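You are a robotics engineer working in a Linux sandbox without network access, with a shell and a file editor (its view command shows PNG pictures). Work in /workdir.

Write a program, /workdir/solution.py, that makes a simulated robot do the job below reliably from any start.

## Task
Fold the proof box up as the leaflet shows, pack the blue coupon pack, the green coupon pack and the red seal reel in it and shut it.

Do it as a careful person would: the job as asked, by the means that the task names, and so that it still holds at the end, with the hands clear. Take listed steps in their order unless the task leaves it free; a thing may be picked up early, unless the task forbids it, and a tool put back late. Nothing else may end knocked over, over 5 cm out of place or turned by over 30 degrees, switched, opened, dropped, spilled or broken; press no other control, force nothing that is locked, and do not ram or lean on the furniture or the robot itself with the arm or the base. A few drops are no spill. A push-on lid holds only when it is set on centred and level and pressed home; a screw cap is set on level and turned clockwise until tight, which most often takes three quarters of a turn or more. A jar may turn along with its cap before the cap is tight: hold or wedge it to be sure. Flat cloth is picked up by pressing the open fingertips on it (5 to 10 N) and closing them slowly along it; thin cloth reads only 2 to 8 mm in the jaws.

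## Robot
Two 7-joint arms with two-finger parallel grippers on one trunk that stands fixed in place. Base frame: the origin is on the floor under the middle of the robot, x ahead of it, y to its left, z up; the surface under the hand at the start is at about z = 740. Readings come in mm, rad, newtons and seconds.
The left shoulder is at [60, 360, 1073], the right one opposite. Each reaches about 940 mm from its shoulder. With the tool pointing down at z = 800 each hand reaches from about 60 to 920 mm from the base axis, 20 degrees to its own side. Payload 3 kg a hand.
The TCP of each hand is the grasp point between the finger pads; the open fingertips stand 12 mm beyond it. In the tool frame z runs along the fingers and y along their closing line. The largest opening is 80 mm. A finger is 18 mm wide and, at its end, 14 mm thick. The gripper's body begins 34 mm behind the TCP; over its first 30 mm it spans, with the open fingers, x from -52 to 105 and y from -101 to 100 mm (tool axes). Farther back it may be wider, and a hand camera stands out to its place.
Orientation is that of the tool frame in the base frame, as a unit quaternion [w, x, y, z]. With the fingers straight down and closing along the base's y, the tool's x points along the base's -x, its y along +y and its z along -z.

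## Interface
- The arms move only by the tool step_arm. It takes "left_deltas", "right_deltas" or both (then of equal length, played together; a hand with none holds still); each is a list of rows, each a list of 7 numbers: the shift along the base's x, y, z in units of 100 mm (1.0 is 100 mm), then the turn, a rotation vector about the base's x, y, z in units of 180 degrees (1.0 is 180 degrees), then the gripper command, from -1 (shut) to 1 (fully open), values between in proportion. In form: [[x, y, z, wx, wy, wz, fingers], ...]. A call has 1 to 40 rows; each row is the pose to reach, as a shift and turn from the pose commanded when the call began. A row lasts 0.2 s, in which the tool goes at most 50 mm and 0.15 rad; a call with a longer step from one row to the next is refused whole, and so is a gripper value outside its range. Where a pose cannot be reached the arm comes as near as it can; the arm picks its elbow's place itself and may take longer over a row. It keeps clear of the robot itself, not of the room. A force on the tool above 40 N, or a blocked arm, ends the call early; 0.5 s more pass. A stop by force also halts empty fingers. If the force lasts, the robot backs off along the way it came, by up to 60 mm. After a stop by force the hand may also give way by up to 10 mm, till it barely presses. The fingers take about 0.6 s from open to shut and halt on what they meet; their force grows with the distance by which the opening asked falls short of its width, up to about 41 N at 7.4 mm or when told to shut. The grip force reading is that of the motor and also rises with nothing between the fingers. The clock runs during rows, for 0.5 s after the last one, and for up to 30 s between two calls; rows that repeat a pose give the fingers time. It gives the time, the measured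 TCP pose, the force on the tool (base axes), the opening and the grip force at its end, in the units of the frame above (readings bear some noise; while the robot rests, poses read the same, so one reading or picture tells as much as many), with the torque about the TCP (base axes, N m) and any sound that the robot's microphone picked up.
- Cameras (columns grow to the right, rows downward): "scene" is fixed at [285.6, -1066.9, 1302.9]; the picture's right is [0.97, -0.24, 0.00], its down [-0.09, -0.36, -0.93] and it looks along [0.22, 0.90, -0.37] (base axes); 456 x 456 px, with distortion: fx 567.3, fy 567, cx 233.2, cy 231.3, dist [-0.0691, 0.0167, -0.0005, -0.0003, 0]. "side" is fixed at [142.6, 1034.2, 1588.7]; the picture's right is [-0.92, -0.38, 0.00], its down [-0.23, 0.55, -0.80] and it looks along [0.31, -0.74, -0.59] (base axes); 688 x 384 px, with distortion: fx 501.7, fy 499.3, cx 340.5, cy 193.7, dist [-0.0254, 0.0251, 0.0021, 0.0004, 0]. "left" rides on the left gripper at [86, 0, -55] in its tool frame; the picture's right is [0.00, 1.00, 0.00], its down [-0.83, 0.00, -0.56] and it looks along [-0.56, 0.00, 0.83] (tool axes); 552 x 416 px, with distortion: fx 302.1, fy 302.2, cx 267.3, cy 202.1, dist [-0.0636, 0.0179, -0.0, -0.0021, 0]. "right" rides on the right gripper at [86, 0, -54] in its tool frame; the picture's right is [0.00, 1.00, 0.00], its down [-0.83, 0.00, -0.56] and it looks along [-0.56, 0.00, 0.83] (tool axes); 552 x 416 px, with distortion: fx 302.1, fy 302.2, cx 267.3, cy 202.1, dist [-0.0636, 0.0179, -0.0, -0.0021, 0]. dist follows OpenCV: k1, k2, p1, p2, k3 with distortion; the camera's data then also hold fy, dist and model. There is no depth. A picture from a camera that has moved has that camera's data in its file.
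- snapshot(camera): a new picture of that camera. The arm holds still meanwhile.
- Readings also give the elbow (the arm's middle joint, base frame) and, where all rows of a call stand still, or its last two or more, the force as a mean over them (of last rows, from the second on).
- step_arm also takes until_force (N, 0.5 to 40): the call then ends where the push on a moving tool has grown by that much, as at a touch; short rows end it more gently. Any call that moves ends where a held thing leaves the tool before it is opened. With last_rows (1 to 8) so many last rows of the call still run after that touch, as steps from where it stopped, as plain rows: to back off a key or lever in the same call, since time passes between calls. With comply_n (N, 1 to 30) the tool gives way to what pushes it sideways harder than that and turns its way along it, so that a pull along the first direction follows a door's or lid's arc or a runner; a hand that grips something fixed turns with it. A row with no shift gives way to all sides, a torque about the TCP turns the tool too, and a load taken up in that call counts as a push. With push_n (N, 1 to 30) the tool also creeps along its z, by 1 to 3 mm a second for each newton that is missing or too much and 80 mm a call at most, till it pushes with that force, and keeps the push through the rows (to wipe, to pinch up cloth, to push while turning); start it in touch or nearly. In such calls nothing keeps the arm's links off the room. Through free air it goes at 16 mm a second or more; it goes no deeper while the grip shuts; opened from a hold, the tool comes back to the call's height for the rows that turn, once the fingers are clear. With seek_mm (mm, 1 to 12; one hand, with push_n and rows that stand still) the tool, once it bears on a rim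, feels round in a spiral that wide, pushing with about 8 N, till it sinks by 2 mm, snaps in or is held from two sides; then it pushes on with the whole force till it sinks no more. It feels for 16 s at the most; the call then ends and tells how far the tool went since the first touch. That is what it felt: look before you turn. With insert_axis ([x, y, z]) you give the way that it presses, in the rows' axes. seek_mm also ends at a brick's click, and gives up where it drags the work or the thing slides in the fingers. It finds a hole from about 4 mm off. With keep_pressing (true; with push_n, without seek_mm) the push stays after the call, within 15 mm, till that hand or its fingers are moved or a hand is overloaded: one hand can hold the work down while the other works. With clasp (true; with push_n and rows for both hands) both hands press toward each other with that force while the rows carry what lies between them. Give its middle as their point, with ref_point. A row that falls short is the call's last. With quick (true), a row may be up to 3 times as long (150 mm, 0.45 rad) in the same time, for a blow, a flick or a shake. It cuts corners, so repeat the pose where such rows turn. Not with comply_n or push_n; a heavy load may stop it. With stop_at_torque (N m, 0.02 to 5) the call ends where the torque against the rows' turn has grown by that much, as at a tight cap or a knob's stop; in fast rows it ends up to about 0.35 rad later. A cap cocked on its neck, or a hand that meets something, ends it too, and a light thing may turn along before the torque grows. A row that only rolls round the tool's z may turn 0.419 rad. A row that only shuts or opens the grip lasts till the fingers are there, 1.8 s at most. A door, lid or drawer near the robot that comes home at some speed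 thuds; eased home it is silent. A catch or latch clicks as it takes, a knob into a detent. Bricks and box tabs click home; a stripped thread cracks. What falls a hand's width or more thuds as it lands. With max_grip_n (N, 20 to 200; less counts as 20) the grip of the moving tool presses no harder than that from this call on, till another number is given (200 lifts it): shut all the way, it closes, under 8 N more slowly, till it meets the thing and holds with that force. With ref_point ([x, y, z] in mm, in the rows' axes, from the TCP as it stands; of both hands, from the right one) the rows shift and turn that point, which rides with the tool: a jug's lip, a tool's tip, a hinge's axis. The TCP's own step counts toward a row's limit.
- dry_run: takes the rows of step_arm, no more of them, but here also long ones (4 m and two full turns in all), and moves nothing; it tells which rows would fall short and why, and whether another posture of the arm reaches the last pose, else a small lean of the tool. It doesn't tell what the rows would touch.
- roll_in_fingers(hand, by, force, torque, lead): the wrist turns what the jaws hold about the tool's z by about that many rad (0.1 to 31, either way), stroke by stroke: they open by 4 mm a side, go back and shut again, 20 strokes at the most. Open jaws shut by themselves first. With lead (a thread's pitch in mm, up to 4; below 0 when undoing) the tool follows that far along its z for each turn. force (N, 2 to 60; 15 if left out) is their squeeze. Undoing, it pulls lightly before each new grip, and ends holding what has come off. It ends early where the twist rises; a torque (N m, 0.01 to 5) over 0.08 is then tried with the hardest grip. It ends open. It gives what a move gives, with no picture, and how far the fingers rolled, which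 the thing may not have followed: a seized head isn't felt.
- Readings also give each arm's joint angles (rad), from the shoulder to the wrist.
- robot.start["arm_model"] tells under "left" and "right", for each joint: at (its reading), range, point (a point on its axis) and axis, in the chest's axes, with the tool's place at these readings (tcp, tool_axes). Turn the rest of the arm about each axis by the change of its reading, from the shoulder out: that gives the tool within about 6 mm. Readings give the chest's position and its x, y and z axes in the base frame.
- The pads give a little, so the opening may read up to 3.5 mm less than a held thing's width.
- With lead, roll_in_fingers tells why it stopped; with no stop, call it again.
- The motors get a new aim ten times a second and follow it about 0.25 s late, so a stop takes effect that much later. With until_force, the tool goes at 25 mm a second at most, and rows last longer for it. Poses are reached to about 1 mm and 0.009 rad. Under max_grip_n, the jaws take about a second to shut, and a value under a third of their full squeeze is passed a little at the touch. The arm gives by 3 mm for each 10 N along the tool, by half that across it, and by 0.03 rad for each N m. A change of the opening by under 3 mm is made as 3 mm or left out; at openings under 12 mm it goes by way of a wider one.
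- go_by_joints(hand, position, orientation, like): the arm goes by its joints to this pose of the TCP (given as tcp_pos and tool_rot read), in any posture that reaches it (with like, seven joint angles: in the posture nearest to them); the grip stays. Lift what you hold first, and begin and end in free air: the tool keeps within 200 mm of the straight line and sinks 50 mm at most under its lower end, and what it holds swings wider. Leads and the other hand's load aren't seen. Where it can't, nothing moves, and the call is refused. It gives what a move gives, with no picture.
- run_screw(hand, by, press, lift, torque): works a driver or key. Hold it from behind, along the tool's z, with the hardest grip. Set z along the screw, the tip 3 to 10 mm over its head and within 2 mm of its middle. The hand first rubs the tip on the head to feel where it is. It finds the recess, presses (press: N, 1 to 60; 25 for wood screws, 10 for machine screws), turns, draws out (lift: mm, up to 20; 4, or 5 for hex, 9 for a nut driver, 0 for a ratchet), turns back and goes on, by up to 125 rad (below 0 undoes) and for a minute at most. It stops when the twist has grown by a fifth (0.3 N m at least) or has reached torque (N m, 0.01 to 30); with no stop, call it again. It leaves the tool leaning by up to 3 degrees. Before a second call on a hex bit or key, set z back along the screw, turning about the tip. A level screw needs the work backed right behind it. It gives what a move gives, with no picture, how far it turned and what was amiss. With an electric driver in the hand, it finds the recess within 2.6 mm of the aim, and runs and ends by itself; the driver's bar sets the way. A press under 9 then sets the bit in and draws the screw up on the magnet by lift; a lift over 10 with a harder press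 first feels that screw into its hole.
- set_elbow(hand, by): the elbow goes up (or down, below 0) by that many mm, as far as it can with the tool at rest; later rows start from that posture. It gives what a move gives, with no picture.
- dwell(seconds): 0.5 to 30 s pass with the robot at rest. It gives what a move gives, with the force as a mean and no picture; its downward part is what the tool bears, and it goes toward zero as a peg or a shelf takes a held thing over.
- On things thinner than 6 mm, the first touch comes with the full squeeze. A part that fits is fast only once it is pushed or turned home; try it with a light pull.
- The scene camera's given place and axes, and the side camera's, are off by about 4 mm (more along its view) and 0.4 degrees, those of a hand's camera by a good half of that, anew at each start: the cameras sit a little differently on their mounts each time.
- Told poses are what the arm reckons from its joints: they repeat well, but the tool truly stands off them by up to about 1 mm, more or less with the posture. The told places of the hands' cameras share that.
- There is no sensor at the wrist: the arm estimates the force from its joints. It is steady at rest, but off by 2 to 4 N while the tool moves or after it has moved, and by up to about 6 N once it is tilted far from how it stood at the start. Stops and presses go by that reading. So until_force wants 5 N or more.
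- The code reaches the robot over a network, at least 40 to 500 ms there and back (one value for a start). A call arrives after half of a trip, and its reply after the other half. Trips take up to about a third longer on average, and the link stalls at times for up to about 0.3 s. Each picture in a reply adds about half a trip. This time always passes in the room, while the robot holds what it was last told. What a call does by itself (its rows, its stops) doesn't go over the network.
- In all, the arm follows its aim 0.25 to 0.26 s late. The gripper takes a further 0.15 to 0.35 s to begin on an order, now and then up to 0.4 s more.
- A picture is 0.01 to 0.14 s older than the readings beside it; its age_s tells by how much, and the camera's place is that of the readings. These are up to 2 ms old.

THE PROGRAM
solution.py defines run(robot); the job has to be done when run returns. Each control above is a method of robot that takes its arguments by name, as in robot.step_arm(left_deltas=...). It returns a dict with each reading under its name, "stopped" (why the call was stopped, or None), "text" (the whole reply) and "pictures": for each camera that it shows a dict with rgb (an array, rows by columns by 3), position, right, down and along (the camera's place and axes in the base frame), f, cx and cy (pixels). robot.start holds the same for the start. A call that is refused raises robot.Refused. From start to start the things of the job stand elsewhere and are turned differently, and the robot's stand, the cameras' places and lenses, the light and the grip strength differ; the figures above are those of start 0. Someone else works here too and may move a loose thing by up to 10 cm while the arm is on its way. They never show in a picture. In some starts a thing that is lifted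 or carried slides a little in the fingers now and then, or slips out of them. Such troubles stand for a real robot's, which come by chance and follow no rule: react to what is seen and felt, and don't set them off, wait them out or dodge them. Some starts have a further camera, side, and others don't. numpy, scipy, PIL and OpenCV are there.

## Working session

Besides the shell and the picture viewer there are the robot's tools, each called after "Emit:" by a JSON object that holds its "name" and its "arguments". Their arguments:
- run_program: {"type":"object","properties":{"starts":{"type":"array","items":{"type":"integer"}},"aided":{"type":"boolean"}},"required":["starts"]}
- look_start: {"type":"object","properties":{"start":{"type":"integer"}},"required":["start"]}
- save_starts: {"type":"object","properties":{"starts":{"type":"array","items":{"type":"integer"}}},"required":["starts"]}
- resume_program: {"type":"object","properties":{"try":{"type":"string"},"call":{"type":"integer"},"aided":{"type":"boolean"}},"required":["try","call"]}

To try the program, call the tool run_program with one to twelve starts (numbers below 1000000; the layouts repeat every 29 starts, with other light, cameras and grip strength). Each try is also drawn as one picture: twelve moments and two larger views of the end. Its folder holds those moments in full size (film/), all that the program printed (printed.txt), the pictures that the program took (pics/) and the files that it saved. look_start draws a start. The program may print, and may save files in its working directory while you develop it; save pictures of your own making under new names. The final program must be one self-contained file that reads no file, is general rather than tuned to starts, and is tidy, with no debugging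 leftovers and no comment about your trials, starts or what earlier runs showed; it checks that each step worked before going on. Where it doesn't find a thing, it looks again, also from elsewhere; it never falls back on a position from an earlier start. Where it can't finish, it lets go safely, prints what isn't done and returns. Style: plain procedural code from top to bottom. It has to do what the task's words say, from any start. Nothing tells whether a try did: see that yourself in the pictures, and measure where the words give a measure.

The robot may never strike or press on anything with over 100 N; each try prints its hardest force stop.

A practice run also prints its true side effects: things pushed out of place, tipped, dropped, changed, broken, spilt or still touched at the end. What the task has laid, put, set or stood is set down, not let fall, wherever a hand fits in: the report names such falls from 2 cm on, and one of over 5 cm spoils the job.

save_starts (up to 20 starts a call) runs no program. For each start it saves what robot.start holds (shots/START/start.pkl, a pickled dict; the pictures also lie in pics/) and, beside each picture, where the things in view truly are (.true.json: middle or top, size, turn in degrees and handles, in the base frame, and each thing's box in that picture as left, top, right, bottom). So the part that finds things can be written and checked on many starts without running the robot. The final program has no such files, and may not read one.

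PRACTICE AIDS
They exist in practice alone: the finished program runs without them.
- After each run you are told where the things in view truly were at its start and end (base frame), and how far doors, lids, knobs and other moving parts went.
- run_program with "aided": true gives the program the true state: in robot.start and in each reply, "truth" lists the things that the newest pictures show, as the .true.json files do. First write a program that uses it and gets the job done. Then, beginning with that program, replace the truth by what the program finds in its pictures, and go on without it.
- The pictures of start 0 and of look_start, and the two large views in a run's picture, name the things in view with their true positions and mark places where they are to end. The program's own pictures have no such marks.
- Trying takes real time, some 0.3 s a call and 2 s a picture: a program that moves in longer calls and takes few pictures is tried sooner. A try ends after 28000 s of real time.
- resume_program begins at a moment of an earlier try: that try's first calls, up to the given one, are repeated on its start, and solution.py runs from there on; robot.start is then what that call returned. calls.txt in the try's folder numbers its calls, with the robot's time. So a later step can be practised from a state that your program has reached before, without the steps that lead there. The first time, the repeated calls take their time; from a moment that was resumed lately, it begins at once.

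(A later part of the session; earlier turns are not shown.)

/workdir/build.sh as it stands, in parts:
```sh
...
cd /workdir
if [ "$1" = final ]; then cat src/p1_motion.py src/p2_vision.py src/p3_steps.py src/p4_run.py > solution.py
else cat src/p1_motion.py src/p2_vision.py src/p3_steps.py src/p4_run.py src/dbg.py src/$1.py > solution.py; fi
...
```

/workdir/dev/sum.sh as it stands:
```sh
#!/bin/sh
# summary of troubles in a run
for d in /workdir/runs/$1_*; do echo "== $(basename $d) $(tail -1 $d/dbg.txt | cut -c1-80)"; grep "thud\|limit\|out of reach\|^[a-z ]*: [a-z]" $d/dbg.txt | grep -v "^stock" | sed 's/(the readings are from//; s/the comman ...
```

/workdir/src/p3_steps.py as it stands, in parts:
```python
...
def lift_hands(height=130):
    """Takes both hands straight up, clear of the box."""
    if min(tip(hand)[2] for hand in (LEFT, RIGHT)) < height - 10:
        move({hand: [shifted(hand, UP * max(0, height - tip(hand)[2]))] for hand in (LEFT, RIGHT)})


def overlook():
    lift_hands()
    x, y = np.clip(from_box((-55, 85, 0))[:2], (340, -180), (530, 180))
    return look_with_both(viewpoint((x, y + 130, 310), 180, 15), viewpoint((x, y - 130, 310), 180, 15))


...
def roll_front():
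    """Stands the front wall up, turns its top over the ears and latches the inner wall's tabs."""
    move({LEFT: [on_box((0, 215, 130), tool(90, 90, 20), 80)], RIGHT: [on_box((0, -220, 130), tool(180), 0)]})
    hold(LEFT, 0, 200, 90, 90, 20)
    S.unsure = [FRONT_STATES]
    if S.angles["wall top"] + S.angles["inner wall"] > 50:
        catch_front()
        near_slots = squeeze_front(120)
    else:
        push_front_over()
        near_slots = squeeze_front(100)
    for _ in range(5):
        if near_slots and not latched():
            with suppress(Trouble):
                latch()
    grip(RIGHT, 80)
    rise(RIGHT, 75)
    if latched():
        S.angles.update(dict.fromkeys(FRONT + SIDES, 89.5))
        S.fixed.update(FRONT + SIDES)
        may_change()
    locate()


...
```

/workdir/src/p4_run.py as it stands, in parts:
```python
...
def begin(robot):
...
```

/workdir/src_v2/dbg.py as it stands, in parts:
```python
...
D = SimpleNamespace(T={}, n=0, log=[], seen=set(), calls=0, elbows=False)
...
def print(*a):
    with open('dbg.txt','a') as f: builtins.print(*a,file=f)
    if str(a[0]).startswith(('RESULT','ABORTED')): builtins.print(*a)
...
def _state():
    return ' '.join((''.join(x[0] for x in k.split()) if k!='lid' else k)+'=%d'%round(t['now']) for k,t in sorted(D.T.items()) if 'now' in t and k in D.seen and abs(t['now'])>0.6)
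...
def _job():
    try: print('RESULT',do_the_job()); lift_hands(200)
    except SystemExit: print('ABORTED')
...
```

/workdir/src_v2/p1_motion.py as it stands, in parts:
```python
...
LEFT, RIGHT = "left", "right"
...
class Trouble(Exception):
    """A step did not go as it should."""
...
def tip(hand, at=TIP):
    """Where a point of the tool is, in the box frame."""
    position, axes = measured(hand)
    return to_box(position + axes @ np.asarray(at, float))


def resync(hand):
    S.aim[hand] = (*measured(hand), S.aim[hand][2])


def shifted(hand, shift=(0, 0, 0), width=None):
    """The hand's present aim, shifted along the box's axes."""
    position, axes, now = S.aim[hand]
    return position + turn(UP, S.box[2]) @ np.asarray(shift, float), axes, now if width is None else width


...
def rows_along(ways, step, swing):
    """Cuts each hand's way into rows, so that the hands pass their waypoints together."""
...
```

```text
truly, at the start (base frame, mm): proof box middle [687.0, -70.0, 741.0], turned 11.0 degrees; blue coupon pack middle [582.0, 476.0, 750.0], turned 107.0 degrees; proof box inside top [686.0, -69.0, 743.0], turned 11.0 degrees; green coupon pack middle [789.0, 371.0, 750.0], turned 68.0 degrees; red seal reel middle [589.0, -322.0, 751.0], turned 131.0 degrees; proof box left front ear middle [595.0, -202.0, 741.0], turned to -0.0 degrees (shut 90.0, open 0.0); proof box left side middle [573.0, -92.0, 741.0], turned to 0.0 degrees (shut 90.0, open 0.0); proof box front wall middle [708.0, -179.0, 741.0], turned to -0.0 degrees (shut 90.0, open 0.0); proof box wall top middle [713.0, -206.0, 741.0], turned to -0.0 degrees (shut 90.0, open 0.0); proof box inner wall middle [718.0, -232.0, 741.0], turned to 0.0 degrees (shut 90.0, open 0.0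); proof box lid flap middle [627.0, 241.0, 741.0], turned to 0.0 degrees (shut 90.0, open 0.0); proof box left back ear middle [553.0, 16.0, 741.0], turned to 0.0 degrees (shut 90.0, open 0.0); proof box right front ear middle [821.0, -159.0, 741.0], turned to -0.0 degrees (shut 90.0, open 0.0); proof box back wall middle [666.0, 38.0, 741.0], turned to -0.0 degrees (shut 90.0, open 0.0); proof box lid middle [646.0, 142.0, 741.0], turned to 0.0 degrees (shut 90.0, open 0.0); proof box right side middle [800.0, -48.0, 741.0], turned to 0.0 degrees (shut 90.0, open 0.0)
truly, at the end (base frame, mm): proof box middle [575.0, -114.0, 741.0], turned 0.0 degrees; blue coupon pack middle [594.0, -70.0, 753.0], turned -180.0 degrees; proof box inside top [575.0, -112.0, 743.0], turned 0.0 degrees; green coupon pack middle [603.0, -141.0, 753.0], turned 180.0 degrees; red seal reel middle [522.0, -132.0, 754.0], turned 132.0 degrees; proof box wall top middle [574.0, -197.0, 790.0], turned to 89.4 degrees (shut 90.0, open 0.0); proof box lid middle [575.0, -106.0, 789.0], turned to 92.6 degrees (shut 90.0, open 0.0); proof box lid flap middle [575.0, -189.0, 770.0], turned to 86.9 degrees (shut 90.0, open 0.0); proof box inner wall middle [575.0, -193.0, 766.0], turned to 89.8 degrees (shut 90.0, open 0.0); proof box front wall middle [574.0, -200.0, 766.0], turned to 89.4 degrees (shut 90.0, open 0.0); proof box right front ear middle [637.0, -197.0, 766.0], turned to 89.6 degrees (shut 90.0, open 0.0); proof box right lid wing middle [662.0, -110.0, 771.0], turned to 89.0 degrees (shut 90.0, open 0.0); proof box left front ear middle [512.0, -197.0, 766.0], turned to 89.6 degrees (shut 90.0, open 0.0); proof box right side middle [666.0, -114.0, 766.0], turned to 89.2 degrees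 (shut 90.0, open 0.0); proof box left lid wing middle [487.0, -110.0, 771.0], turned to 88.7 degrees (shut 90.0, open 0.0); proof box left side middle [483.0, -113.0, 766.0], turned to 89.2 degrees (shut 90.0, open 0.0)
truly, parts that move: proof box left front ear turns from 90 (shut) to 0 (open) degrees: -0 at the start, -25.4 to 145.6 on the way, 89.6 at the end; proof box left side turns from 90 (shut) to 0 (open) degrees: 0 at the start, 0 to 145.2 on the way, 89.2 at the end; proof box front wall turns from 90 (shut) to 0 (open) degrees: -0 at the start, -0 to 91.2 on the way, 89.4 at the end; proof box wall top turns from 90 (shut) to 0 (open) degrees: -0 at the start, -0 to 97.5 on the way, 89.4 at the end; proof box inner wall turns from 90 (shut) to 0 (open) degrees: 0 at the start, 0 to 108.3 on the way, 89.8 at the end; proof box lid flap turns from 90 (shut) to 0 (open) degrees: 0 at the start, 0 to 118.5 on the way, 86.9 at the end; proof box left back ear turns from 90 (shut) to 0 (open) degrees: 0 at the start, -25.4 to 159.6 on the way, 89.4 at the end; proof box right front ear turns from 90 (shut) to 0 (open) degrees: -0 at the start, -24.3 to 145.3 on the way, 89.6 at the end
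RESULT None

start 149: the program ran to its end; ended at 111 s after 77 calls; force stops 1, the hardest at 40 N; side effects: none; picture: runs/136_start149/film.png
truly, at the start (base frame, mm): proof box middle [588.0, -153.0, 741.0], turned 26.0 degrees; blue coupon pack middle [544.0, 230.0, 750.0], turned -22.0 degrees; proof box inside top [588.0, -151.0, 743.0], turned 26.0 degrees; green coupon pack middle [838.0, 262.0, 750.0], turned 137.0 degrees; red seal reel middle [554.0, -556.0, 751.0], turned 60.0 degrees; proof box inner wall middle [662.0, -301.0, 741.0], turned to -0.0 degrees (shut 90.0, open 0.0); proof box wall top middle [650.0, -277.0, 741.0], turned to -0.0 degrees (shut 90.0, open 0.0); proof box left front ear middle [535.0, -305.0, 741.0], turned to -0.0 degrees (shut 90.0, open 0.0); proof box front wall middle [637.0, -252.0, 741.0], turned to -0.0 degrees (shut 90.0, open 0.0); proof box right lid wing middle [586.0, 91.0, 741.0], turned to 0.0 degrees (shut 90.0, open 0.0); proof box lid flap middle [447.0, 131.0, 741.0], turned to 0.0 degrees (shut 90.0, open 0.0); proof box left side middle [485.0, -204.0, 741.0], turned to 0.0 degrees (shut 90.0, open 0.0); proof box lid middle [492.0, 41.0, 741.0], turned to -0.0 degrees (shut 90.0, open 0.0); proof box right front ear middle [742.0, -202.0, 741.0], turned to -0.0 degrees (shut 90.0, open 0.0); proof box right back ear middle [643.0, -3.0, 741.0], turned to 0.0 degrees (shut 90.0, open 0.0); proof box right side middle [692.0, -101.0, 741.0], turned to 0.0 degrees (shut 90.0, open 0.0)
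truly, at the end (base frame, mm): proof box middle [566.0, -115.0, 741.0], turned 2.0 degrees; blue coupon pack middle [542.0, 325.0, 750.0], turned -1.0 degrees; proof box inside top [566.0, -113.0, 743.0], turned 2.0 degrees; green coupon pack middle [838.0, 262.0, 750.0], turned 137.0 degrees; red seal reel middle [554.0, -556.0, 751.0], turned 60.0 degrees; proof box lid middle [557.0, 101.0, 741.0], turned to -0.0 degrees (shut 90.0, open 0.0); proof box front wall middle [571.0, -226.0, 741.0], turned to -0.0 degrees (shut 90.0, open 0.0); proof box right lid wing middle [663.0, 109.0, 742.0], turned to 0.1 degrees (shut 90.0, open 0.0); proof box wall top middle [572.0, -253.0, 742.0], turned to 0.3 degrees (shut 90.0, open 0.0); proof box back wall middle [562.0, -4.0, 741.0], turned to 0.0 degrees (shut 90.0, open 0.0); proof box lid flap middle [553.0, 202.0, 742.0], turned to 0.1 degrees (shut 90.0, open 0.0); proof box inner wall middle [573.0, -280.0, 742.0], turned to 0.0 degrees (shut 90.0, open 0.0); proof box right side middle [682.0, -110.0, 742.0], turned to 0.1 degrees (shut 90.0, open 0.0); proof box left lid wing middle [452.0, 100.0, 742.0], turned to 0.1 degrees (shut 90.0, open 0.0); proof box right front ear middle [687.0, -222.0, 742.0], turned to 0.0 degrees (shut 90.0, open 0.0); proof box left side middle [451.0, -120.0, 742.0], turned to 0.0 degrees (shut 90.0, open 0.0)
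truly, parts that move: proof box inner wall turns from 90 (shut) to 0 (open) degrees: -0 at the start, -0 to -0 on the way, 0 at the end; proof box wall top turns from 90 (shut) to 0 (open) degrees: -0 at the start, -0 to 0.3 on the way, 0.3 at the end; proof box left front ear turns from 90 (shut) to 0 (open) degrees: -0 at the start, -0 to -0 on the way, 0 at the end; proof box front wall turns from 90 (shut) to 0 (open) degrees: -0 at the start, -0 to -0 on the way, -0 at the end; proof box right lid wing turns from 90 (shut) to 0 (open) degrees: 0 at the start, 0 to 0.1 on the way, 0.1 at the end; proof box lid flap turns from 90 (shut) to 0 (open) degrees: 0 at the start, 0 to 0.1 on the way, 0.1 at the end; proof box left side turns from 90 (shut) to 0 (open) degrees: 0 at the start, 0 to 0 on the way, 0 at the end; proof box lid turns from 90 (shut) to 0 (open) degrees: -0 at the start, -0 to -0 on the way, -0 at the end
RESULT the near side is not up; the box is not folded, packed or shut

start 150: the program ran to its end; ended at 791 s after 496 calls; force stops 0; side effects: none; picture: runs/136_start150/film.png
truly, at the start (base frame, mm): proof box middle [540.0, -49.0, 741.0], turned -14.0 degrees; blue coupon pack middle [476.0, 323.0, 750.0], turned -54.0 degrees; proof box inside top [540.0, -47.0, 743.0], turned -14.0 degrees; green coupon pack middle [622.0, 365.0, 750.0], turned 65.0 degrees; red seal reel middle [596.0, -350.0, 751.0], turned -109.0 degrees; proof box lid flap middle [617.0, 258.0, 741.0], turned to 0.0 degrees (shut 90.0, open 0.0); proof box inner wall middle [499.0, -209.0, 741.0], turned to 0.0 degrees (shut 90.0, open 0.0); proof box wall top middle [506.0, -183.0, 741.0], turned to -0.0 degrees (shut 90.0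, open 0.0); proof box front wall middle [512.0, -156.0, 741.0], turned to -0.0 degrees (shut 90.0, open 0.0); proof box lid middle [593.0, 161.0, 741.0], turned to 0.0 degrees (shut 90.0, open 0.0); proof box left front ear middle [400.0, -130.0, 741.0], turned to -0.0 degrees (shut 90.0, open 0.0); proof box right front ear middle [624.0, -186.0, 741.0], turned to -0.0 degrees (shut 90.0, open 0.0); proof box left lid wing middle [491.0, 190.0, 741.0], turned to 0.0 degrees (shut 90.0, open 0.0); proof box right lid wing middle [696.0, 138.0, 741.0], turned to 0.0 degrees (shut 90.0, open 0.0); proof box left side middle [427.0, -21.0, 741.0], turned to 0.0 degrees (shut 90.0, open 0.0); proof box right side middle [652.0, -77.0, 741.0], turned to 0.0 degrees (shut 90.0, open 0.0)
truly, at the end (base frame, mm): proof box middle [564.0, -108.0, 741.0], turned 1.0 degrees; blue coupon pack middle [579.0, -64.0, 753.0], turned 2.0 degrees; proof box inside top [564.0, -106.0, 743.0], turned 1.0 degrees; green coupon pack middle [591.0, -134.0, 753.0], turned 180.0 degrees; red seal reel middle [511.0, -126.0, 754.0], turned -110.0 degrees; proof box wall top middle [565.0, -191.0, 790.0], turned to 89.1 degrees (shut 90.0, open 0.0); proof box lid middle [563.0, -101.0, 789.0], turned to 93.1 degrees (shut 90.0, open 0.0); proof box lid flap middle [565.0, -183.0, 769.0], turned to 86.5 degrees (shut 90.0, open 0.0); proof box inner wall middle [565.0, -187.0, 766.0], turned to 90.1 degrees (shut 90.0, open 0.0); proof box front wall middle [565.0, -195.0, 766.0], turned to 89.4 degrees (shut 90.0, open 0.0); proof box right front ear middle [627.0, -190.0, 766.0], turned to 89.6 degrees (shut 90.0, open 0.0); proof box left front ear middle [502.0, -192.0, 766.0], turned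 to 89.6 degrees (shut 90.0, open 0.0); proof box right lid wing middle [651.0, -102.0, 770.0], turned to 88.8 degrees (shut 90.0, open 0.0); proof box right side middle [655.0, -106.0, 766.0], turned to 89.3 degrees (shut 90.0, open 0.0); proof box left lid wing middle [476.0, -105.0, 770.0], turned to 87.8 degrees (shut 90.0, open 0.0); proof box left side middle [472.0, -109.0, 766.0], turned to 89.3 degrees (shut 90.0, open 0.0)
truly, parts that move: proof box lid flap turns from 90 (shut) to 0 (open) degrees: 0 at the start, 0 to 115.2 on the way, 86.5 at the end; proof box inner wall turns from 90 (shut) to 0 (open) degrees: 0 at the start, 0 to 109.9 on the way, 90.1 at the end; proof box wall top turns from 90 (shut) to 0 (open) degrees: -0 at the start, -0 to 97.3 on the way, 89.1 at the end; proof box front wall turns from 90 (shut) to 0 (open) degrees: -0 at the start, -0 to 91.2 on the way, 89.4 at the end; proof box lid turns from 90 (shut) to 0 (open) degrees: 0 at the start, -0.1 to 93.2 on the way, 93.1 at the end; proof box left front ear turns from 90 (shut) to 0 (open) degrees: -0 at the start, -25.6 to 143.4 on the way, 89.6 at the end; proof box right front ear turns from 90 (shut) to 0 (open) degrees: -0 at the start, -27.9 to 143.3 on the way, 89.6 at the end; proof box left lid wing turns from 90 (shut) to 0 (open) degrees: 0 at the start, 0 to 149.9 on the way, 87.8 at the end
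RESULT None

start 151: the program ran to its end; ended at 875 s after 497 calls; force stops 0; side effects: none; picture: runs/136_start151/film.png
truly, at the start (base frame, mm): proof box middle [540.0, 8.0, 741.0], turned 28.0 degrees; blue coupon pack middle [487.0, 380.0, 750.0], turned -107.0 degrees; proof box inside top [540.0, 9.0, 743.0], turned 28.0 degrees; green coupon pack middle [756.0, 292.0, 750.0], turned -65.0 degrees; red seal reel middle [665.0, -329.0, 751.0], turned 101.0 degrees; proof box left front ear middle [492.0, -146.0, 741.0], turned to -0.0 degrees (shut 90.0, open 0.0); proof box front wall middle [593.0, -90.0, 741.0], turned to -0.0 degrees (shut 90.0, open 0.0); proof box wall top middle [606.0, -114.0, 741.0], turned to -0.0 degrees (shut 90.0, open 0.0); proof box left side middle [439.0, -48.0, 741.0], turned to 0.0 degrees (shut 90.0, open 0.0); proof box inner wall middle [619.0, -138.0, 741.0], turned to -0.0 degrees (shut 90.0, open 0.0); proof box right lid wing middle [529.0, 251.0, 741.0], turned to 0.0 degrees (shut 90.0, open 0.0); proof box right back ear middle [589.0, 159.0, 741.0], turned to 0.0 degrees (shut 90.0, open 0.0); proof box lid middle [437.0, 198.0, 741.0], turned to -0.0 degrees (shut 90.0, open 0.0); proof box right front ear middle [695.0, -36.0, 741.0], turned to -0.0 degrees (shut 90.0, open 0.0); proof box left back ear middle [386.0, 50.0, 741.0], turned to 0.0 degrees (shut 90.0, open 0.0); proof box back wall middle [488.0, 105.0, 741.0], turned to -0.0 degrees (shut 90.0, open 0.0)
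truly, at the end (base frame, mm): proof box middle [567.0, -119.0, 741.0], turned 1.0 degrees; proof box inside top [567.0, -117.0, 743.0], turned 1.0 degrees; green coupon pack middle [596.0, -146.0, 753.0], turned 2.0 degrees; red seal reel middle [516.0, -139.0, 754.0], turned 103.0 degrees; proof box wall top middle [568.0, -202.0, 790.0], turned to 89.2 degrees (shut 90.0, open 0.0); proof box lid middle [566.0, -111.0, 789.0], turned to 92.7 degrees (shut 90.0, open 0.0); proof box lid flap middle [568.0, -194.0, 770.0], turned to 86.9 degrees (shut 90.0, open 0.0); proof box inner wall middle [568.0, -198.0, 766.0], turned to 89.9 degrees (shut 90.0, open 0.0); proof box front wall middle [568.0, -205.0, 766.0], turned to 89.4 degrees (shut 90.0, open 0.0); proof box right front ear middle [630.0, -201.0, 766.0], turned to 89.6 degrees (shut 90.0, open 0.0); proof box right lid wing middle [654.0, -113.0, 771.0], turned to 88.6 degrees (shut 90.0, open 0.0); proof box left front ear middle [505.0, -203.0, 766.0], turned to 89.6 degrees (shut 90.0, open 0.0); proof box right side middle [658.0, -117.0, 766.0], turned to 89.2 degrees (shut 90.0, open 0.0); proof box left lid wing middle [479.0, -116.0, 771.0], turned to 88.8 degrees (shut 90.0, open 0.0); proof box left side middle [475.0, -120.0, 766.0], turned to 89.2 degrees (shut 90.0, open 0.0); proof box back wall middle [565.0, -31.0, 766.0], turned to 87.3 degrees (shut 90.0, open 0.0)
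truly, parts that move: proof box left front ear turns from 90 (shut) to 0 (open) degrees: -0 at the start, -23.5 to 145.1 on the way, 89.6 at the end; proof box front wall turns from 90 (shut) to 0 (open) degrees: -0 at the start, -0 to 91.2 on the way, 89.4 at the end; proof box wall top turns from 90 (shut) to 0 (open) degrees: -0 at the start, -0 to 97.3 on the way, 89.2 at the end; proof box left side turns from 90 (shut) to 0 (open) degrees: 0 at the start, 0 to 144.5 on the way, 89.2 at the end; proof box inner wall turns from 90 (shut) to 0 (open) degrees: -0 at the start, -0 to 108.8 on the way, 89.9 at the end; proof box right lid wing turns from 90 (shut) to 0 (open) degrees: 0 at the start, 0 to 151.6 on the way, 88.6 at the end; proof box right back ear turns from 90 (shut) to 0 (open) degrees: 0 at the start, -23.9 to 161.9 on the way, 89.4 at the end; proof box lid turns from 90 (shut) to 0 (open) degrees: -0 at the start, -0.2 to 92.7 on the way, 92.7 at the end
RESULT None
```

```bash
cd /workdir; dev/sum.sh 136
```

```text
== 136_start140 RESULT None
== 136_start141 RESULT None
pack red seal reel: the red seal reel has moved
== 136_start142 RESULT None
== 136_start143 RESULT None
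== 136_start144 RESULT None
pack blue coupon pack: the blue coupon pack is not where it was
== 136_start145 RESULT None
== 136_start146 RESULT None
  #77 [128] fold_lengthwise/fold/let_up stopped in row 2 (right hand):  limit at 40 N  ('r', [493.0, -118.0, 758.0], [0.1, 1.3, -0.7])
pack green coupon pack: stopped in row 3 (left hand): the held thing left the tool; 
== 136_start147 RESULT None
  #76 [127] fold_lengthwise/fold/let_up stopped in row 2 (right hand):  limit at 40 N  ('r', [539.0, -113.0, 757.0], [1.8, 1.1, 1.7])
  #217 [401] swing_back_wall_up/start_lid/pry stopped in row 1 (right hand):  limit at 40 N  ('l', [514.0, 232.0, 753.0], [-0.7, -0.5, 0.8])
fold back wall: stopped in row 1 (right hand):  limit at 40 N  after the stop); 
== 136_start148 RESULT None
park red seal reel: the red seal reel has moved
== 136_start149 RESULT the near side is not up; the box is not folded, packed or shut
  #54 [81] fold_lengthwise/hold/press stopped in row 3 (right hand):  limit at 40 N  ('r', [602.0, -114.0, 758.0], [-1.1, -1.1, -0.4])
fold side near side: stopped in row 3 (right hand):  limit at 40 N  after the stop); 
  #61 [92] persist/locate/locate  left hand out of reach, approached as far as the arm can: row 3 (row 3: the arm would meet the other arm; short by 4
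fold side near side: a pose is out of reach
  #65 [97] persist/locate/locate  left hand out of reach, approached as far as the arm can: row 1 (row 1: the arm would meet the other arm; short by 3
fold side near side: a pose is out of reach
  #69 [101] persist/locate/locate  left hand out of reach, approached as far as the arm can: row 1 (row 1: the arm would meet the other arm; short by 
fold side near side: a pose is out of reach
== 136_start150 RESULT None
== 136_start151 RESULT None
```

```bash
cd /workdir && cut -c1-420 runs/136_start149/dbg.txt; sed -n 54,77p runs/136_start149/calls.txt | tr '\n' ';'
```

```text
#12 take_stock/take_stock: [ 589.4 -153.9   26.4] err [ 1.1 -1.2  0.1] |  | TRUE 
stock: goal [ 570 -114    0] edge 450.0 {'blue': [543.0, 223.0], 'gree': [833.0, 255.0], 'red ': [553.0, -552.0]}
  #15 sight blue [544.7 228. ] -20 size 49 err (array([ 0.7, -2. ]), 750, 2)
#36 slide_box: [ 566.7 -116.3    2.4] err [ 1.  -1.  -0.1] |  | TRUE 
#49 calibrate_cameras: [ 566.3 -115.7    2.3] err [ 0.7 -0.4 -0.1] |  | TRUE 
  #54 [81] fold_lengthwise/hold/press stopped in row 3 (right hand): the force on the tool passed its limit at 40 N (the readings are from ('r', [602.0, -114.0, 758.0], [-1.1, -1.1, -0.4])
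fold side near side: stopped in row 3 (right hand): the force on the tool passed its limit at 40 N (the readings are from after the stop); the commanded pose is now the measured one
  TROUBLE 54 [('fold_side', 1026), ('fold_lengthwise', 1015), ('hold', 917), ('press', 193), ('go', 176), ('move', 171)]
  #61 [92] persist/locate/locate  left hand out of reach, approached as far as the arm can: row 3 (row 3: the arm would meet the other arm; short by 40.0 mm and 0.07 rad) ('l', [457.0, -60.0, 988.0], [-0.3, -1.1, 1.9]) ('r', [600.0, -135.0, 984.0], [0.0, 2.0, -0.9])
#61 persist: [ 566.3 -115.7    2.3] err [-0.1 -0.9 -0.1] |  | TRUE 
fold side near side: a pose is out of reach
  TROUBLE 61 [('locate', 1570), ('locate', 643), ('overlook', 629), ('look_with_both', 588), ('move', 171)]
  #65 [97] persist/locate/locate  left hand out of reach, approached as far as the arm can: row 1 (row 1: the arm would meet the other arm; short by 36.0 mm and 0.07 rad) ('l', [459.0, -56.0, 987.0], [0.1, 0.8, 1.2]) ('r', [596.0, -140.0, 982.0], [-0.9, 1.6, -2.6])
#65 persist: [ 566.3 -115.7    2.3] err [-0.1 -0.9 -0.1] |  | TRUE 
fold side near side: a pose is out of reach
  TROUBLE 65 [('locate', 1570), ('locate', 643), ('overlook', 629), ('look_with_both', 588), ('move', 171)]
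  #69 [101] persist/locate/locate  left hand out of reach, approached as far as the arm can: row 1 (row 1: the arm would meet the other arm; short by 39.0 mm and 0.07 rad) ('l', [459.0, -57.0, 987.0], [-0.3, 0.5, 0.8]) ('r', [591.0, -144.0, 981.0], [0.0, 0.0, -0.7])
#69 persist: [ 566.3 -115.7    2.3] err [-0.1 -0.9 -0.1] |  | TRUE 
fold side near side: a pose is out of reach
  TROUBLE 69 [('locate', 1570), ('locate', 643), ('overlook', 629), ('look_with_both', 588), ('move', 171)]
  #75 go_by_joints left 
#77 persist: [ 566.7 -115.6    2.3] err [ 0.3 -0.7 -0. ] |  | TRUE 
RESULT the near side is not up; the box is not folded, packed or shut
54 80.8 s step_arm;55 81.0 s snapshot;56 82.9 s step_arm;57 84.7 s step_arm;58 86.1 s step_arm;59 87.8 s step_arm;60 89.6 s step_arm;61 92.3 s step_arm;62 92.7 s snapshot;63 94.6 s step_arm;64 96.0 s step_arm;65 97.0 s step_arm;66 97.3 s snapshot;67 98.8 s step_arm;68 100.2 s step_arm;69 101.2 s step_arm;70 101.4 s snapshot;71 102.9 s step_arm;72 104.3 s step_arm;73 105.3 s step_arm;74 107.6 s step_arm;75 110.5 s go_by_joints;76 110.8 s snapshot;77 111.2 s snapshot;
```

View /workdir/runs/136_start149/film.png

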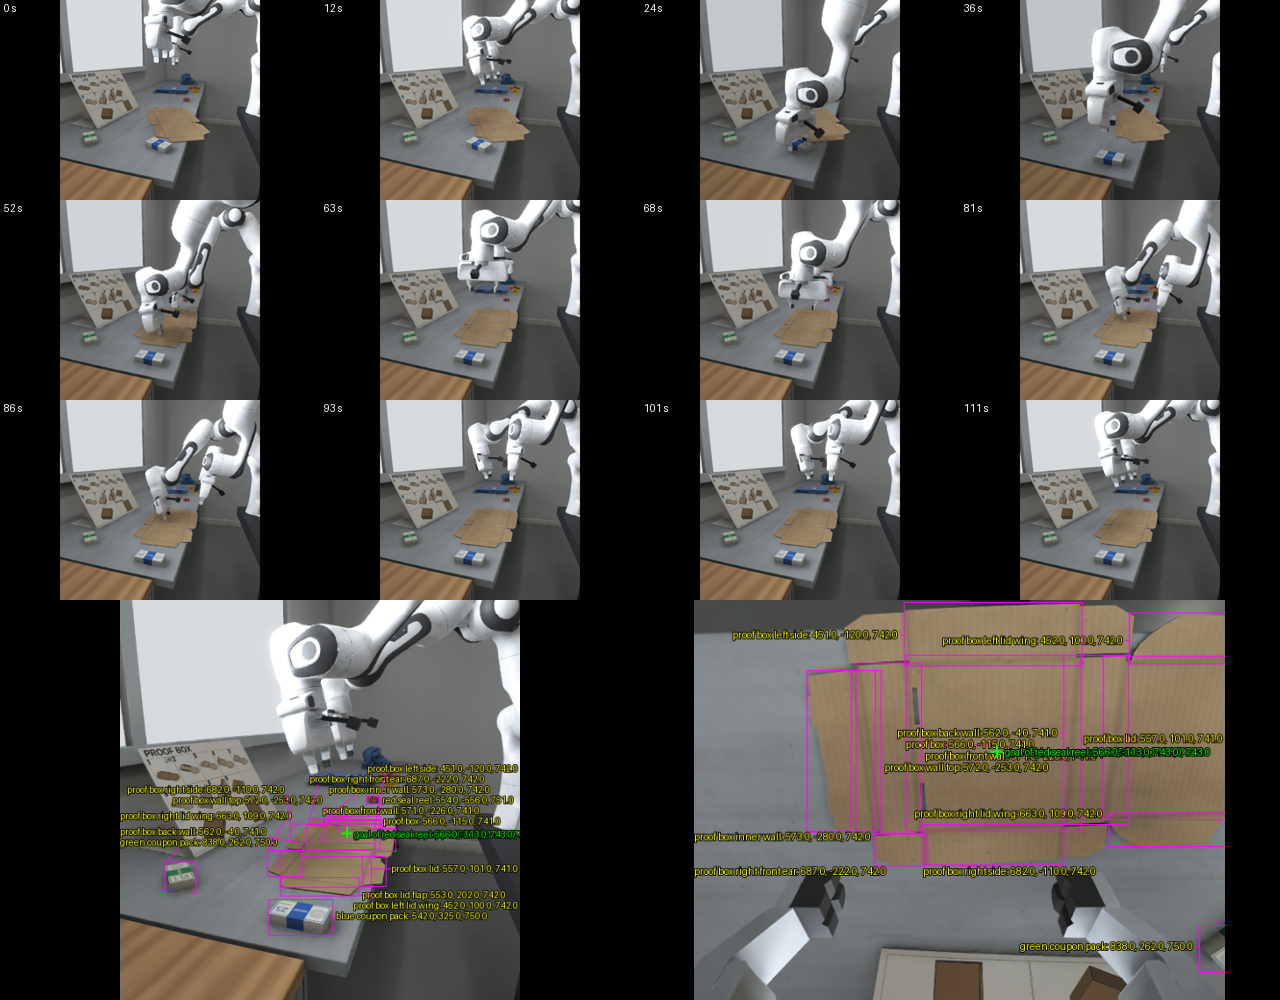

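```bash
cd /workdir && python3 - <<'EOF'
p='src/p4_run.py'; s=open(p).read()
s=s.replace('''    with suppress(Trouble):
        lift_hands(240)


def persist''','''    with suppress(Trouble):
        lift_hands(160)
    with suppress(Trouble):
        part_hands()
    with suppress(Trouble):
        lift_hands(240)


def persist''')
open(p,'w').write(s)
p='src/p3_steps.py'; s=open(p).read()
s=s.replace('''def overlook():''','''def part_hands():
    """Takes the hands apart sideways; from one behind the other, the arms would meet on their next way."""
    lack = 280 - tip(LEFT)[1] + tip(RIGHT)[1]
    if lack > 0:
        move({LEFT: [shifted(LEFT, (0, lack / 2, 0))], RIGHT: [shifted(RIGHT, (0, -lack / 2, 0))]})


def overlook():''')
open(p,'w').write(s)
EOF
cat > src/t5.py <<'EOF'
import random
def _inject(p,names,seed):
    global move
    inner=move; rnd=random.Random(seed)
    def faulty(ways,step=40,swing=0.14,**kw):
        st=[f for f in traceback.extract_stack()]
        nm=[f.name for f in st]
        low=min(tip(h)[2] for h in ways)<70 and any(np.min([q[0][2] for q in w])<80 for w in ways.values())
        if low and nm.count('faulty')==1 and any(n in names for n in nm) and 'let_go' not in nm and 'locate' not in nm and rnd.random()<p and D.troubles<D.budget:
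            rows=rows_along(ways,step,swing); n=rnd.randint(1,len(next(iter(rows.values()))))
            inner({h:r[:n] for h,r in rows.items()},step*1.01,swing*1.01,**kw)
            for h in ways: resync(h)
            print(f'  INJECT #{D.calls}',[(f.name,f.lineno) for f in st if f.name in names],f'row {n}/{len(next(iter(rows.values())))}',_state())
            raise Trouble('injected stop')
        return inner(ways,step,swing,**kw)
    move=faulty
def run(robot):
    begin(robot); D.max_troubles=16; D.budget=9
    _inject(0.022,('slide_box','hold','pry','fold','fold_lengthwise','turn_ear_in','raise_front','push_front_over','squeeze_front','start_lid','swing_back_wall_up','fold_back_wall','swing_lid','tuck_flap','shut'),int(abs(robot.start['left_tcp_pos'][0]*10+robot.start['right_tcp_pos'][1]*1000)))
    _job()
EOF
./build.sh t5
```

```text
(no output)
```

Emit:
{"name": "run_program", "arguments": {"starts": [152,153,154,155,156,157,158,159,160,161,162,163], "aided": true}}

```text
start 152: the program ran to its end; ended at 857 s after 497 calls; force stops 0; side effects: none; picture: runs/137_start152/film.png
truly, at the start (base frame, mm): proof box middle [498.0, -153.0, 741.0], turned 30.0 degrees; blue coupon pack middle [459.0, 312.0, 750.0], turned 147.0 degrees; proof box inside top [497.0, -151.0, 743.0], turned 30.0 degrees; green coupon pack middle [710.0, 266.0, 750.0], turned -63.0 degrees; red seal reel middle [542.0, -433.0, 751.0], turned 127.0 degrees; proof box right lid wing middle [481.0, 90.0, 741.0], turned to 0.0 degrees (shut 90.0, open 0.0); proof box lid flap middle [341.0, 123.0, 741.0], turned to 0.0 degrees (shut 90.0, open 0.0); proof box right back ear middle [544.0, 0.0, 741.0], turned to 0.0 degrees (shut 90.0, open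 0.0); proof box lid middle [391.0, 35.0, 741.0], turned to -0.0 degrees (shut 90.0, open 0.0); proof box front wall middle [553.0, -249.0, 741.0], turned to -0.0 degrees (shut 90.0, open 0.0); proof box wall top middle [567.0, -273.0, 741.0], turned to -0.0 degrees (shut 90.0, open 0.0); proof box left front ear middle [453.0, -307.0, 741.0], turned to -0.0 degrees (shut 90.0, open 0.0); proof box inner wall middle [580.0, -296.0, 741.0], turned to -0.0 degrees (shut 90.0, open 0.0); proof box left side middle [398.0, -210.0, 741.0], turned to 0.0 degrees (shut 90.0, open 0.0); proof box back wall middle [443.0, -56.0, 741.0], turned to -0.0 degrees (shut 90.0, open 0.0); proof box right front ear middle [654.0, -193.0, 741.0], turned to -0.0 degrees (shut 90.0, open 0.0)
truly, at the end (base frame, mm): proof box middle [509.0, -112.0, 741.0], turned 2.0 degrees; blue coupon pack middle [523.0, -70.0, 753.0], turned -178.0 degrees; proof box inside top [509.0, -111.0, 743.0], turned 2.0 degrees; green coupon pack middle [538.0, -138.0, 753.0], turned 3.0 degrees; red seal reel middle [456.0, -134.0, 754.0], turned 129.0 degrees; proof box wall top middle [512.0, -196.0, 790.0], turned to 88.8 degrees (shut 90.0, open 0.0); proof box lid middle [509.0, -105.0, 790.0], turned to 92.6 degrees (shut 90.0, open 0.0); proof box lid flap middle [512.0, -187.0, 770.0], turned to 86.9 degrees (shut 90.0, open 0.0); proof box inner wall middle [512.0, -192.0, 766.0], turned to 90.4 degrees (shut 90.0, open 0.0); proof box front wall middle [512.0, -199.0, 766.0], turned to 89.4 degrees (shut 90.0, open 0.0); proof box right front ear middle [574.0, -193.0, 766.0], turned to 89.6 degrees (shut 90.0, open 0.0); proof box left front ear middle [449.0, -198.0, 766.0], turned to 89.6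 degrees (shut 90.0, open 0.0); proof box right lid wing middle [596.0, -105.0, 771.0], turned to 88.9 degrees (shut 90.0, open 0.0); proof box right side middle [601.0, -109.0, 766.0], turned to 89.2 degrees (shut 90.0, open 0.0); proof box left lid wing middle [421.0, -111.0, 771.0], turned to 88.9 degrees (shut 90.0, open 0.0); proof box left side middle [417.0, -116.0, 766.0], turned to 89.2 degrees (shut 90.0, open 0.0)
truly, parts that move: proof box right lid wing turns from 90 (shut) to 0 (open) degrees: 0 at the start, 0 to 151.7 on the way, 88.9 at the end; proof box lid flap turns from 90 (shut) to 0 (open) degrees: 0 at the start, 0 to 120.1 on the way, 86.9 at the end; proof box right back ear turns from 90 (shut) to 0 (open) degrees: 0 at the start, -23.4 to 160.6 on the way, 89.4 at the end; proof box lid turns from 90 (shut) to 0 (open) degrees: -0 at the start, -0.1 to 92.7 on the way, 92.6 at the end; proof box front wall turns from 90 (shut) to 0 (open) degrees: -0 at the start, -0 to 91.5 on the way, 89.4 at the end; proof box wall top turns from 90 (shut) to 0 (open) degrees: -0 at the start, -0 to 97.6 on the way, 88.8 at the end; proof box left front ear turns from 90 (shut) to 0 (open) degrees: -0 at the start, -24.4 to 143.7 on the way, 89.6 at the end; proof box inner wall turns from 90 (shut) to 0 (open) degrees: -0 at the start, -0 to 108.8 on the way, 90.4 at the end
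RESULT None

start 153: the program ran to its end; ended at 1166 s after 625 calls; force stops 1, the hardest at 40 N; side effects: none; picture: runs/137_start153/film.png
truly, at the start (base frame, mm): proof box middle [451.0, -193.0, 741.0], turned -6.0 degrees; blue coupon pack middle [640.0, 175.0, 750.0], turned -11.0 degrees; proof box inside top [451.0, -192.0, 743.0], turned -6.0 degrees; green coupon pack middle [509.0, 319.0, 750.0], turned -132.0 degrees; red seal reel middle [323.0, -419.0, 751.0], turned -43.0 degrees; proof box lid middle [475.0, 22.0, 741.0], turned to 0.0 degrees (shut 90.0, open 0.0); proof box lid flap middle [485.0, 122.0, 741.0], turned to 0.0 degrees (shut 90.0, open 0.0); proof box inner wall middle [433.0, -358.0, 741.0], turned to 0.0 degrees (shut 90.0, open 0.0); proof box wall top middle [436.0, -331.0, 741.0], turned to -0.0 degrees (shut 90.0, open 0.0); proof box front wall middle [439.0, -304.0, 741.0], turned to -0.0 degrees (shut 90.0, open 0.0); proof box right front ear middle [554.0, -318.0, 741.0], turned to -0.0 degrees (shut 90.0, open 0.0); proof box right lid wing middle [580.0, 13.0, 741.0], turned to 0.0 degrees (shut 90.0, open 0.0); proof box left lid wing middle [370.0, 36.0, 741.0], turned to 0.0 degrees (shut 90.0, open 0.0); proof box back wall middle [463.0, -83.0, 741.0], turned to -0.0 degrees (shut 90.0, open 0.0); proof box left front ear middle [324.0, -293.0, 741.0], turned to -0.0 degrees (shut 90.0, open 0.0); proof box right back ear middle [578.0, -96.0, 741.0], turned to 0.0 degrees (shut 90.0, open 0.0)
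truly, at the end (base frame, mm): proof box middle [447.0, -115.0, 741.0], turned 0.0 degrees; blue coupon pack middle [465.0, -71.0, 753.0], turned 1.0 degrees; proof box inside top [447.0, -113.0, 743.0], turned 0.0 degrees; green coupon pack middle [473.0, -142.0, 753.0], turned -180.0 degrees; proof box wall top middle [447.0, -198.0, 789.0], turned to 92.8 degrees (shut 90.0, open 0.0); proof box lid middle [447.0, -107.0, 789.0], turned to 92.8 degrees (shut 90.0, open 0.0); proof box lid flap middle [447.0, -190.0, 770.0], turned to 86.8 degrees (shut 90.0, open 0.0); proof box inner wall middle [447.0, -194.0, 766.0], turned to 86.3 degrees (shut 90.0, open 0.0); proof box front wall middle [447.0, -201.0, 766.0], turned to 89.4 degrees (shut 90.0, open 0.0); proof box right front ear middle [510.0, -198.0, 766.0], turned to 89.6 degrees (shut 90.0, open 0.0); proof box right lid wing middle [535.0, -111.0, 771.0], turned to 88.9 degrees (shut 90.0, open 0.0); proof box right side middle [539.0, -115.0, 766.0], turned to 89.5 degrees (shut 90.0, open 0.0); proof box left lid wing middle [360.0, -110.0, 771.0], turned to 88.9 degrees (shut 90.0, open 0.0); proof box left side middle [356.0, -114.0, 766.0], turned to 89.5 degrees (shut 90.0, open 0.0); proof box back wall middle [448.0, -27.0, 766.0], turned to 87.4 degrees (shut 90.0, open 0.0); proof box right back ear middle [512.0, -31.0, 766.0], turned to 89.4 degrees (shut 90.0, open 0.0)
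truly, parts that move: proof box lid turns from 90 (shut) to 0 (open) degrees: 0 at the start, -0.2 to 92.8 on the way, 92.8 at the end; proof box lid flap turns from 90 (shut) to 0 (open) degrees: 0 at the start, 0 to 120.2 on the way, 86.8 at the end; proof box inner wall turns from 90 (shut) to 0 (open) degrees: 0 at the start, 0 to 107.6 on the way, 86.3 at the end; proof box wall top turns from 90 (shut) to 0 (open) degrees: -0 at the start, -0 to 97.4 on the way, 92.8 at the end; proof box front wall turns from 90 (shut) to 0 (open) degrees: -0 at the start, -0 to 91.4 on the way, 89.4 at the end; proof box right front ear turns from 90 (shut) to 0 (open) degrees: -0 at the start, -26.9 to 146.9 on the way, 89.6 at the end; proof box right lid wing turns from 90 (shut) to 0 (open) degrees: 0 at the start, 0 to 151.8 on the way, 88.9 at the end; proof box left lid wing turns from 90 (shut) to 0 (open) degrees: 0 at the start, 0 to 151.7 on the way, 88.9 at the end
RESULT None

start 154: the program ran to its end; ended at 1195 s after 633 calls; force stops 0; side effects: none; picture: runs/137_start154/film.png
truly, at the start (base frame, mm): proof box middle [449.0, -12.0, 741.0], turned -20.0 degrees; blue coupon pack middle [780.0, 338.0, 750.0], turned -168.0 degrees; proof box inside top [449.0, -11.0, 743.0], turned -20.0 degrees; green coupon pack middle [512.0, 357.0, 750.0], turned -8.0 degrees; red seal reel middle [530.0, -259.0, 751.0], turned -112.0 degrees; proof box lid flap middle [558.0, 286.0, 741.0], turned to 0.0 degrees (shut 90.0, open 0.0); proof box right front ear middle [519.0, -158.0, 741.0], turned to -0.0 degrees (shut 90.0, open 0.0); proof box right side middle [557.0, -52.0, 741.0], turned to 0.0 degrees (shut 90.0, open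 0.0); proof box left lid wing middle [425.0, 230.0, 741.0], turned to 0.0 degrees (shut 90.0, open 0.0); proof box lid middle [523.0, 191.0, 741.0], turned to 0.0 degrees (shut 90.0, open 0.0); proof box front wall middle [411.0, -116.0, 741.0], turned to -0.0 degrees (shut 90.0, open 0.0); leaflet middle [800.0, 2.0, 873.0], turned -80.0 degrees; proof box wall top middle [401.0, -142.0, 741.0], turned to -0.0 degrees (shut 90.0, open 0.0); proof box inner wall middle [392.0, -167.0, 741.0], turned to 0.0 degrees (shut 90.0, open 0.0); proof box right back ear middle [595.0, 52.0, 741.0], turned to 0.0 degrees (shut 90.0, open 0.0); proof box right lid wing middle [624.0, 157.0, 741.0], turned to 0.0 degrees (shut 90.0, open 0.0)
truly, at the end (base frame, mm): proof box middle [475.0, -121.0, 741.0], turned 0.0 degrees; blue coupon pack middle [491.0, -77.0, 753.0], turned -180.0 degrees; proof box inside top [475.0, -119.0, 743.0], turned 0.0 degrees; green coupon pack middle [502.0, -147.0, 753.0], turned 0.0 degrees; red seal reel middle [422.0, -139.0, 754.0], turned -112.0 degrees; proof box wall top middle [476.0, -205.0, 790.0], turned to 89.3 degrees (shut 90.0, open 0.0); proof box lid middle [475.0, -114.0, 789.0], turned to 92.7 degrees (shut 90.0, open 0.0); proof box lid flap middle [476.0, -196.0, 770.0], turned to 86.9 degrees (shut 90.0, open 0.0); proof box inner wall middle [476.0, -201.0, 766.0], turned to 89.9 degrees (shut 90.0, open 0.0); proof box front wall middle [476.0, -208.0, 766.0], turned to 89.4 degrees (shut 90.0, open 0.0); proof box right lid wing middle [563.0, -116.0, 771.0], turned to 88.8 degrees (shut 90.0, open 0.0); proof box left front ear middle [413.0, -205.0, 766.0], turned to 89.6 degrees (shut 90.0, open 0.0); proof box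 right side middle [567.0, -120.0, 766.0], turned to 89.2 degrees (shut 90.0, open 0.0); proof box left lid wing middle [388.0, -118.0, 771.0], turned to 88.3 degrees (shut 90.0, open 0.0); proof box left side middle [384.0, -122.0, 766.0], turned to 89.2 degrees (shut 90.0, open 0.0); proof box back wall middle [475.0, -33.0, 766.0], turned to 87.3 degrees (shut 90.0, open 0.0)
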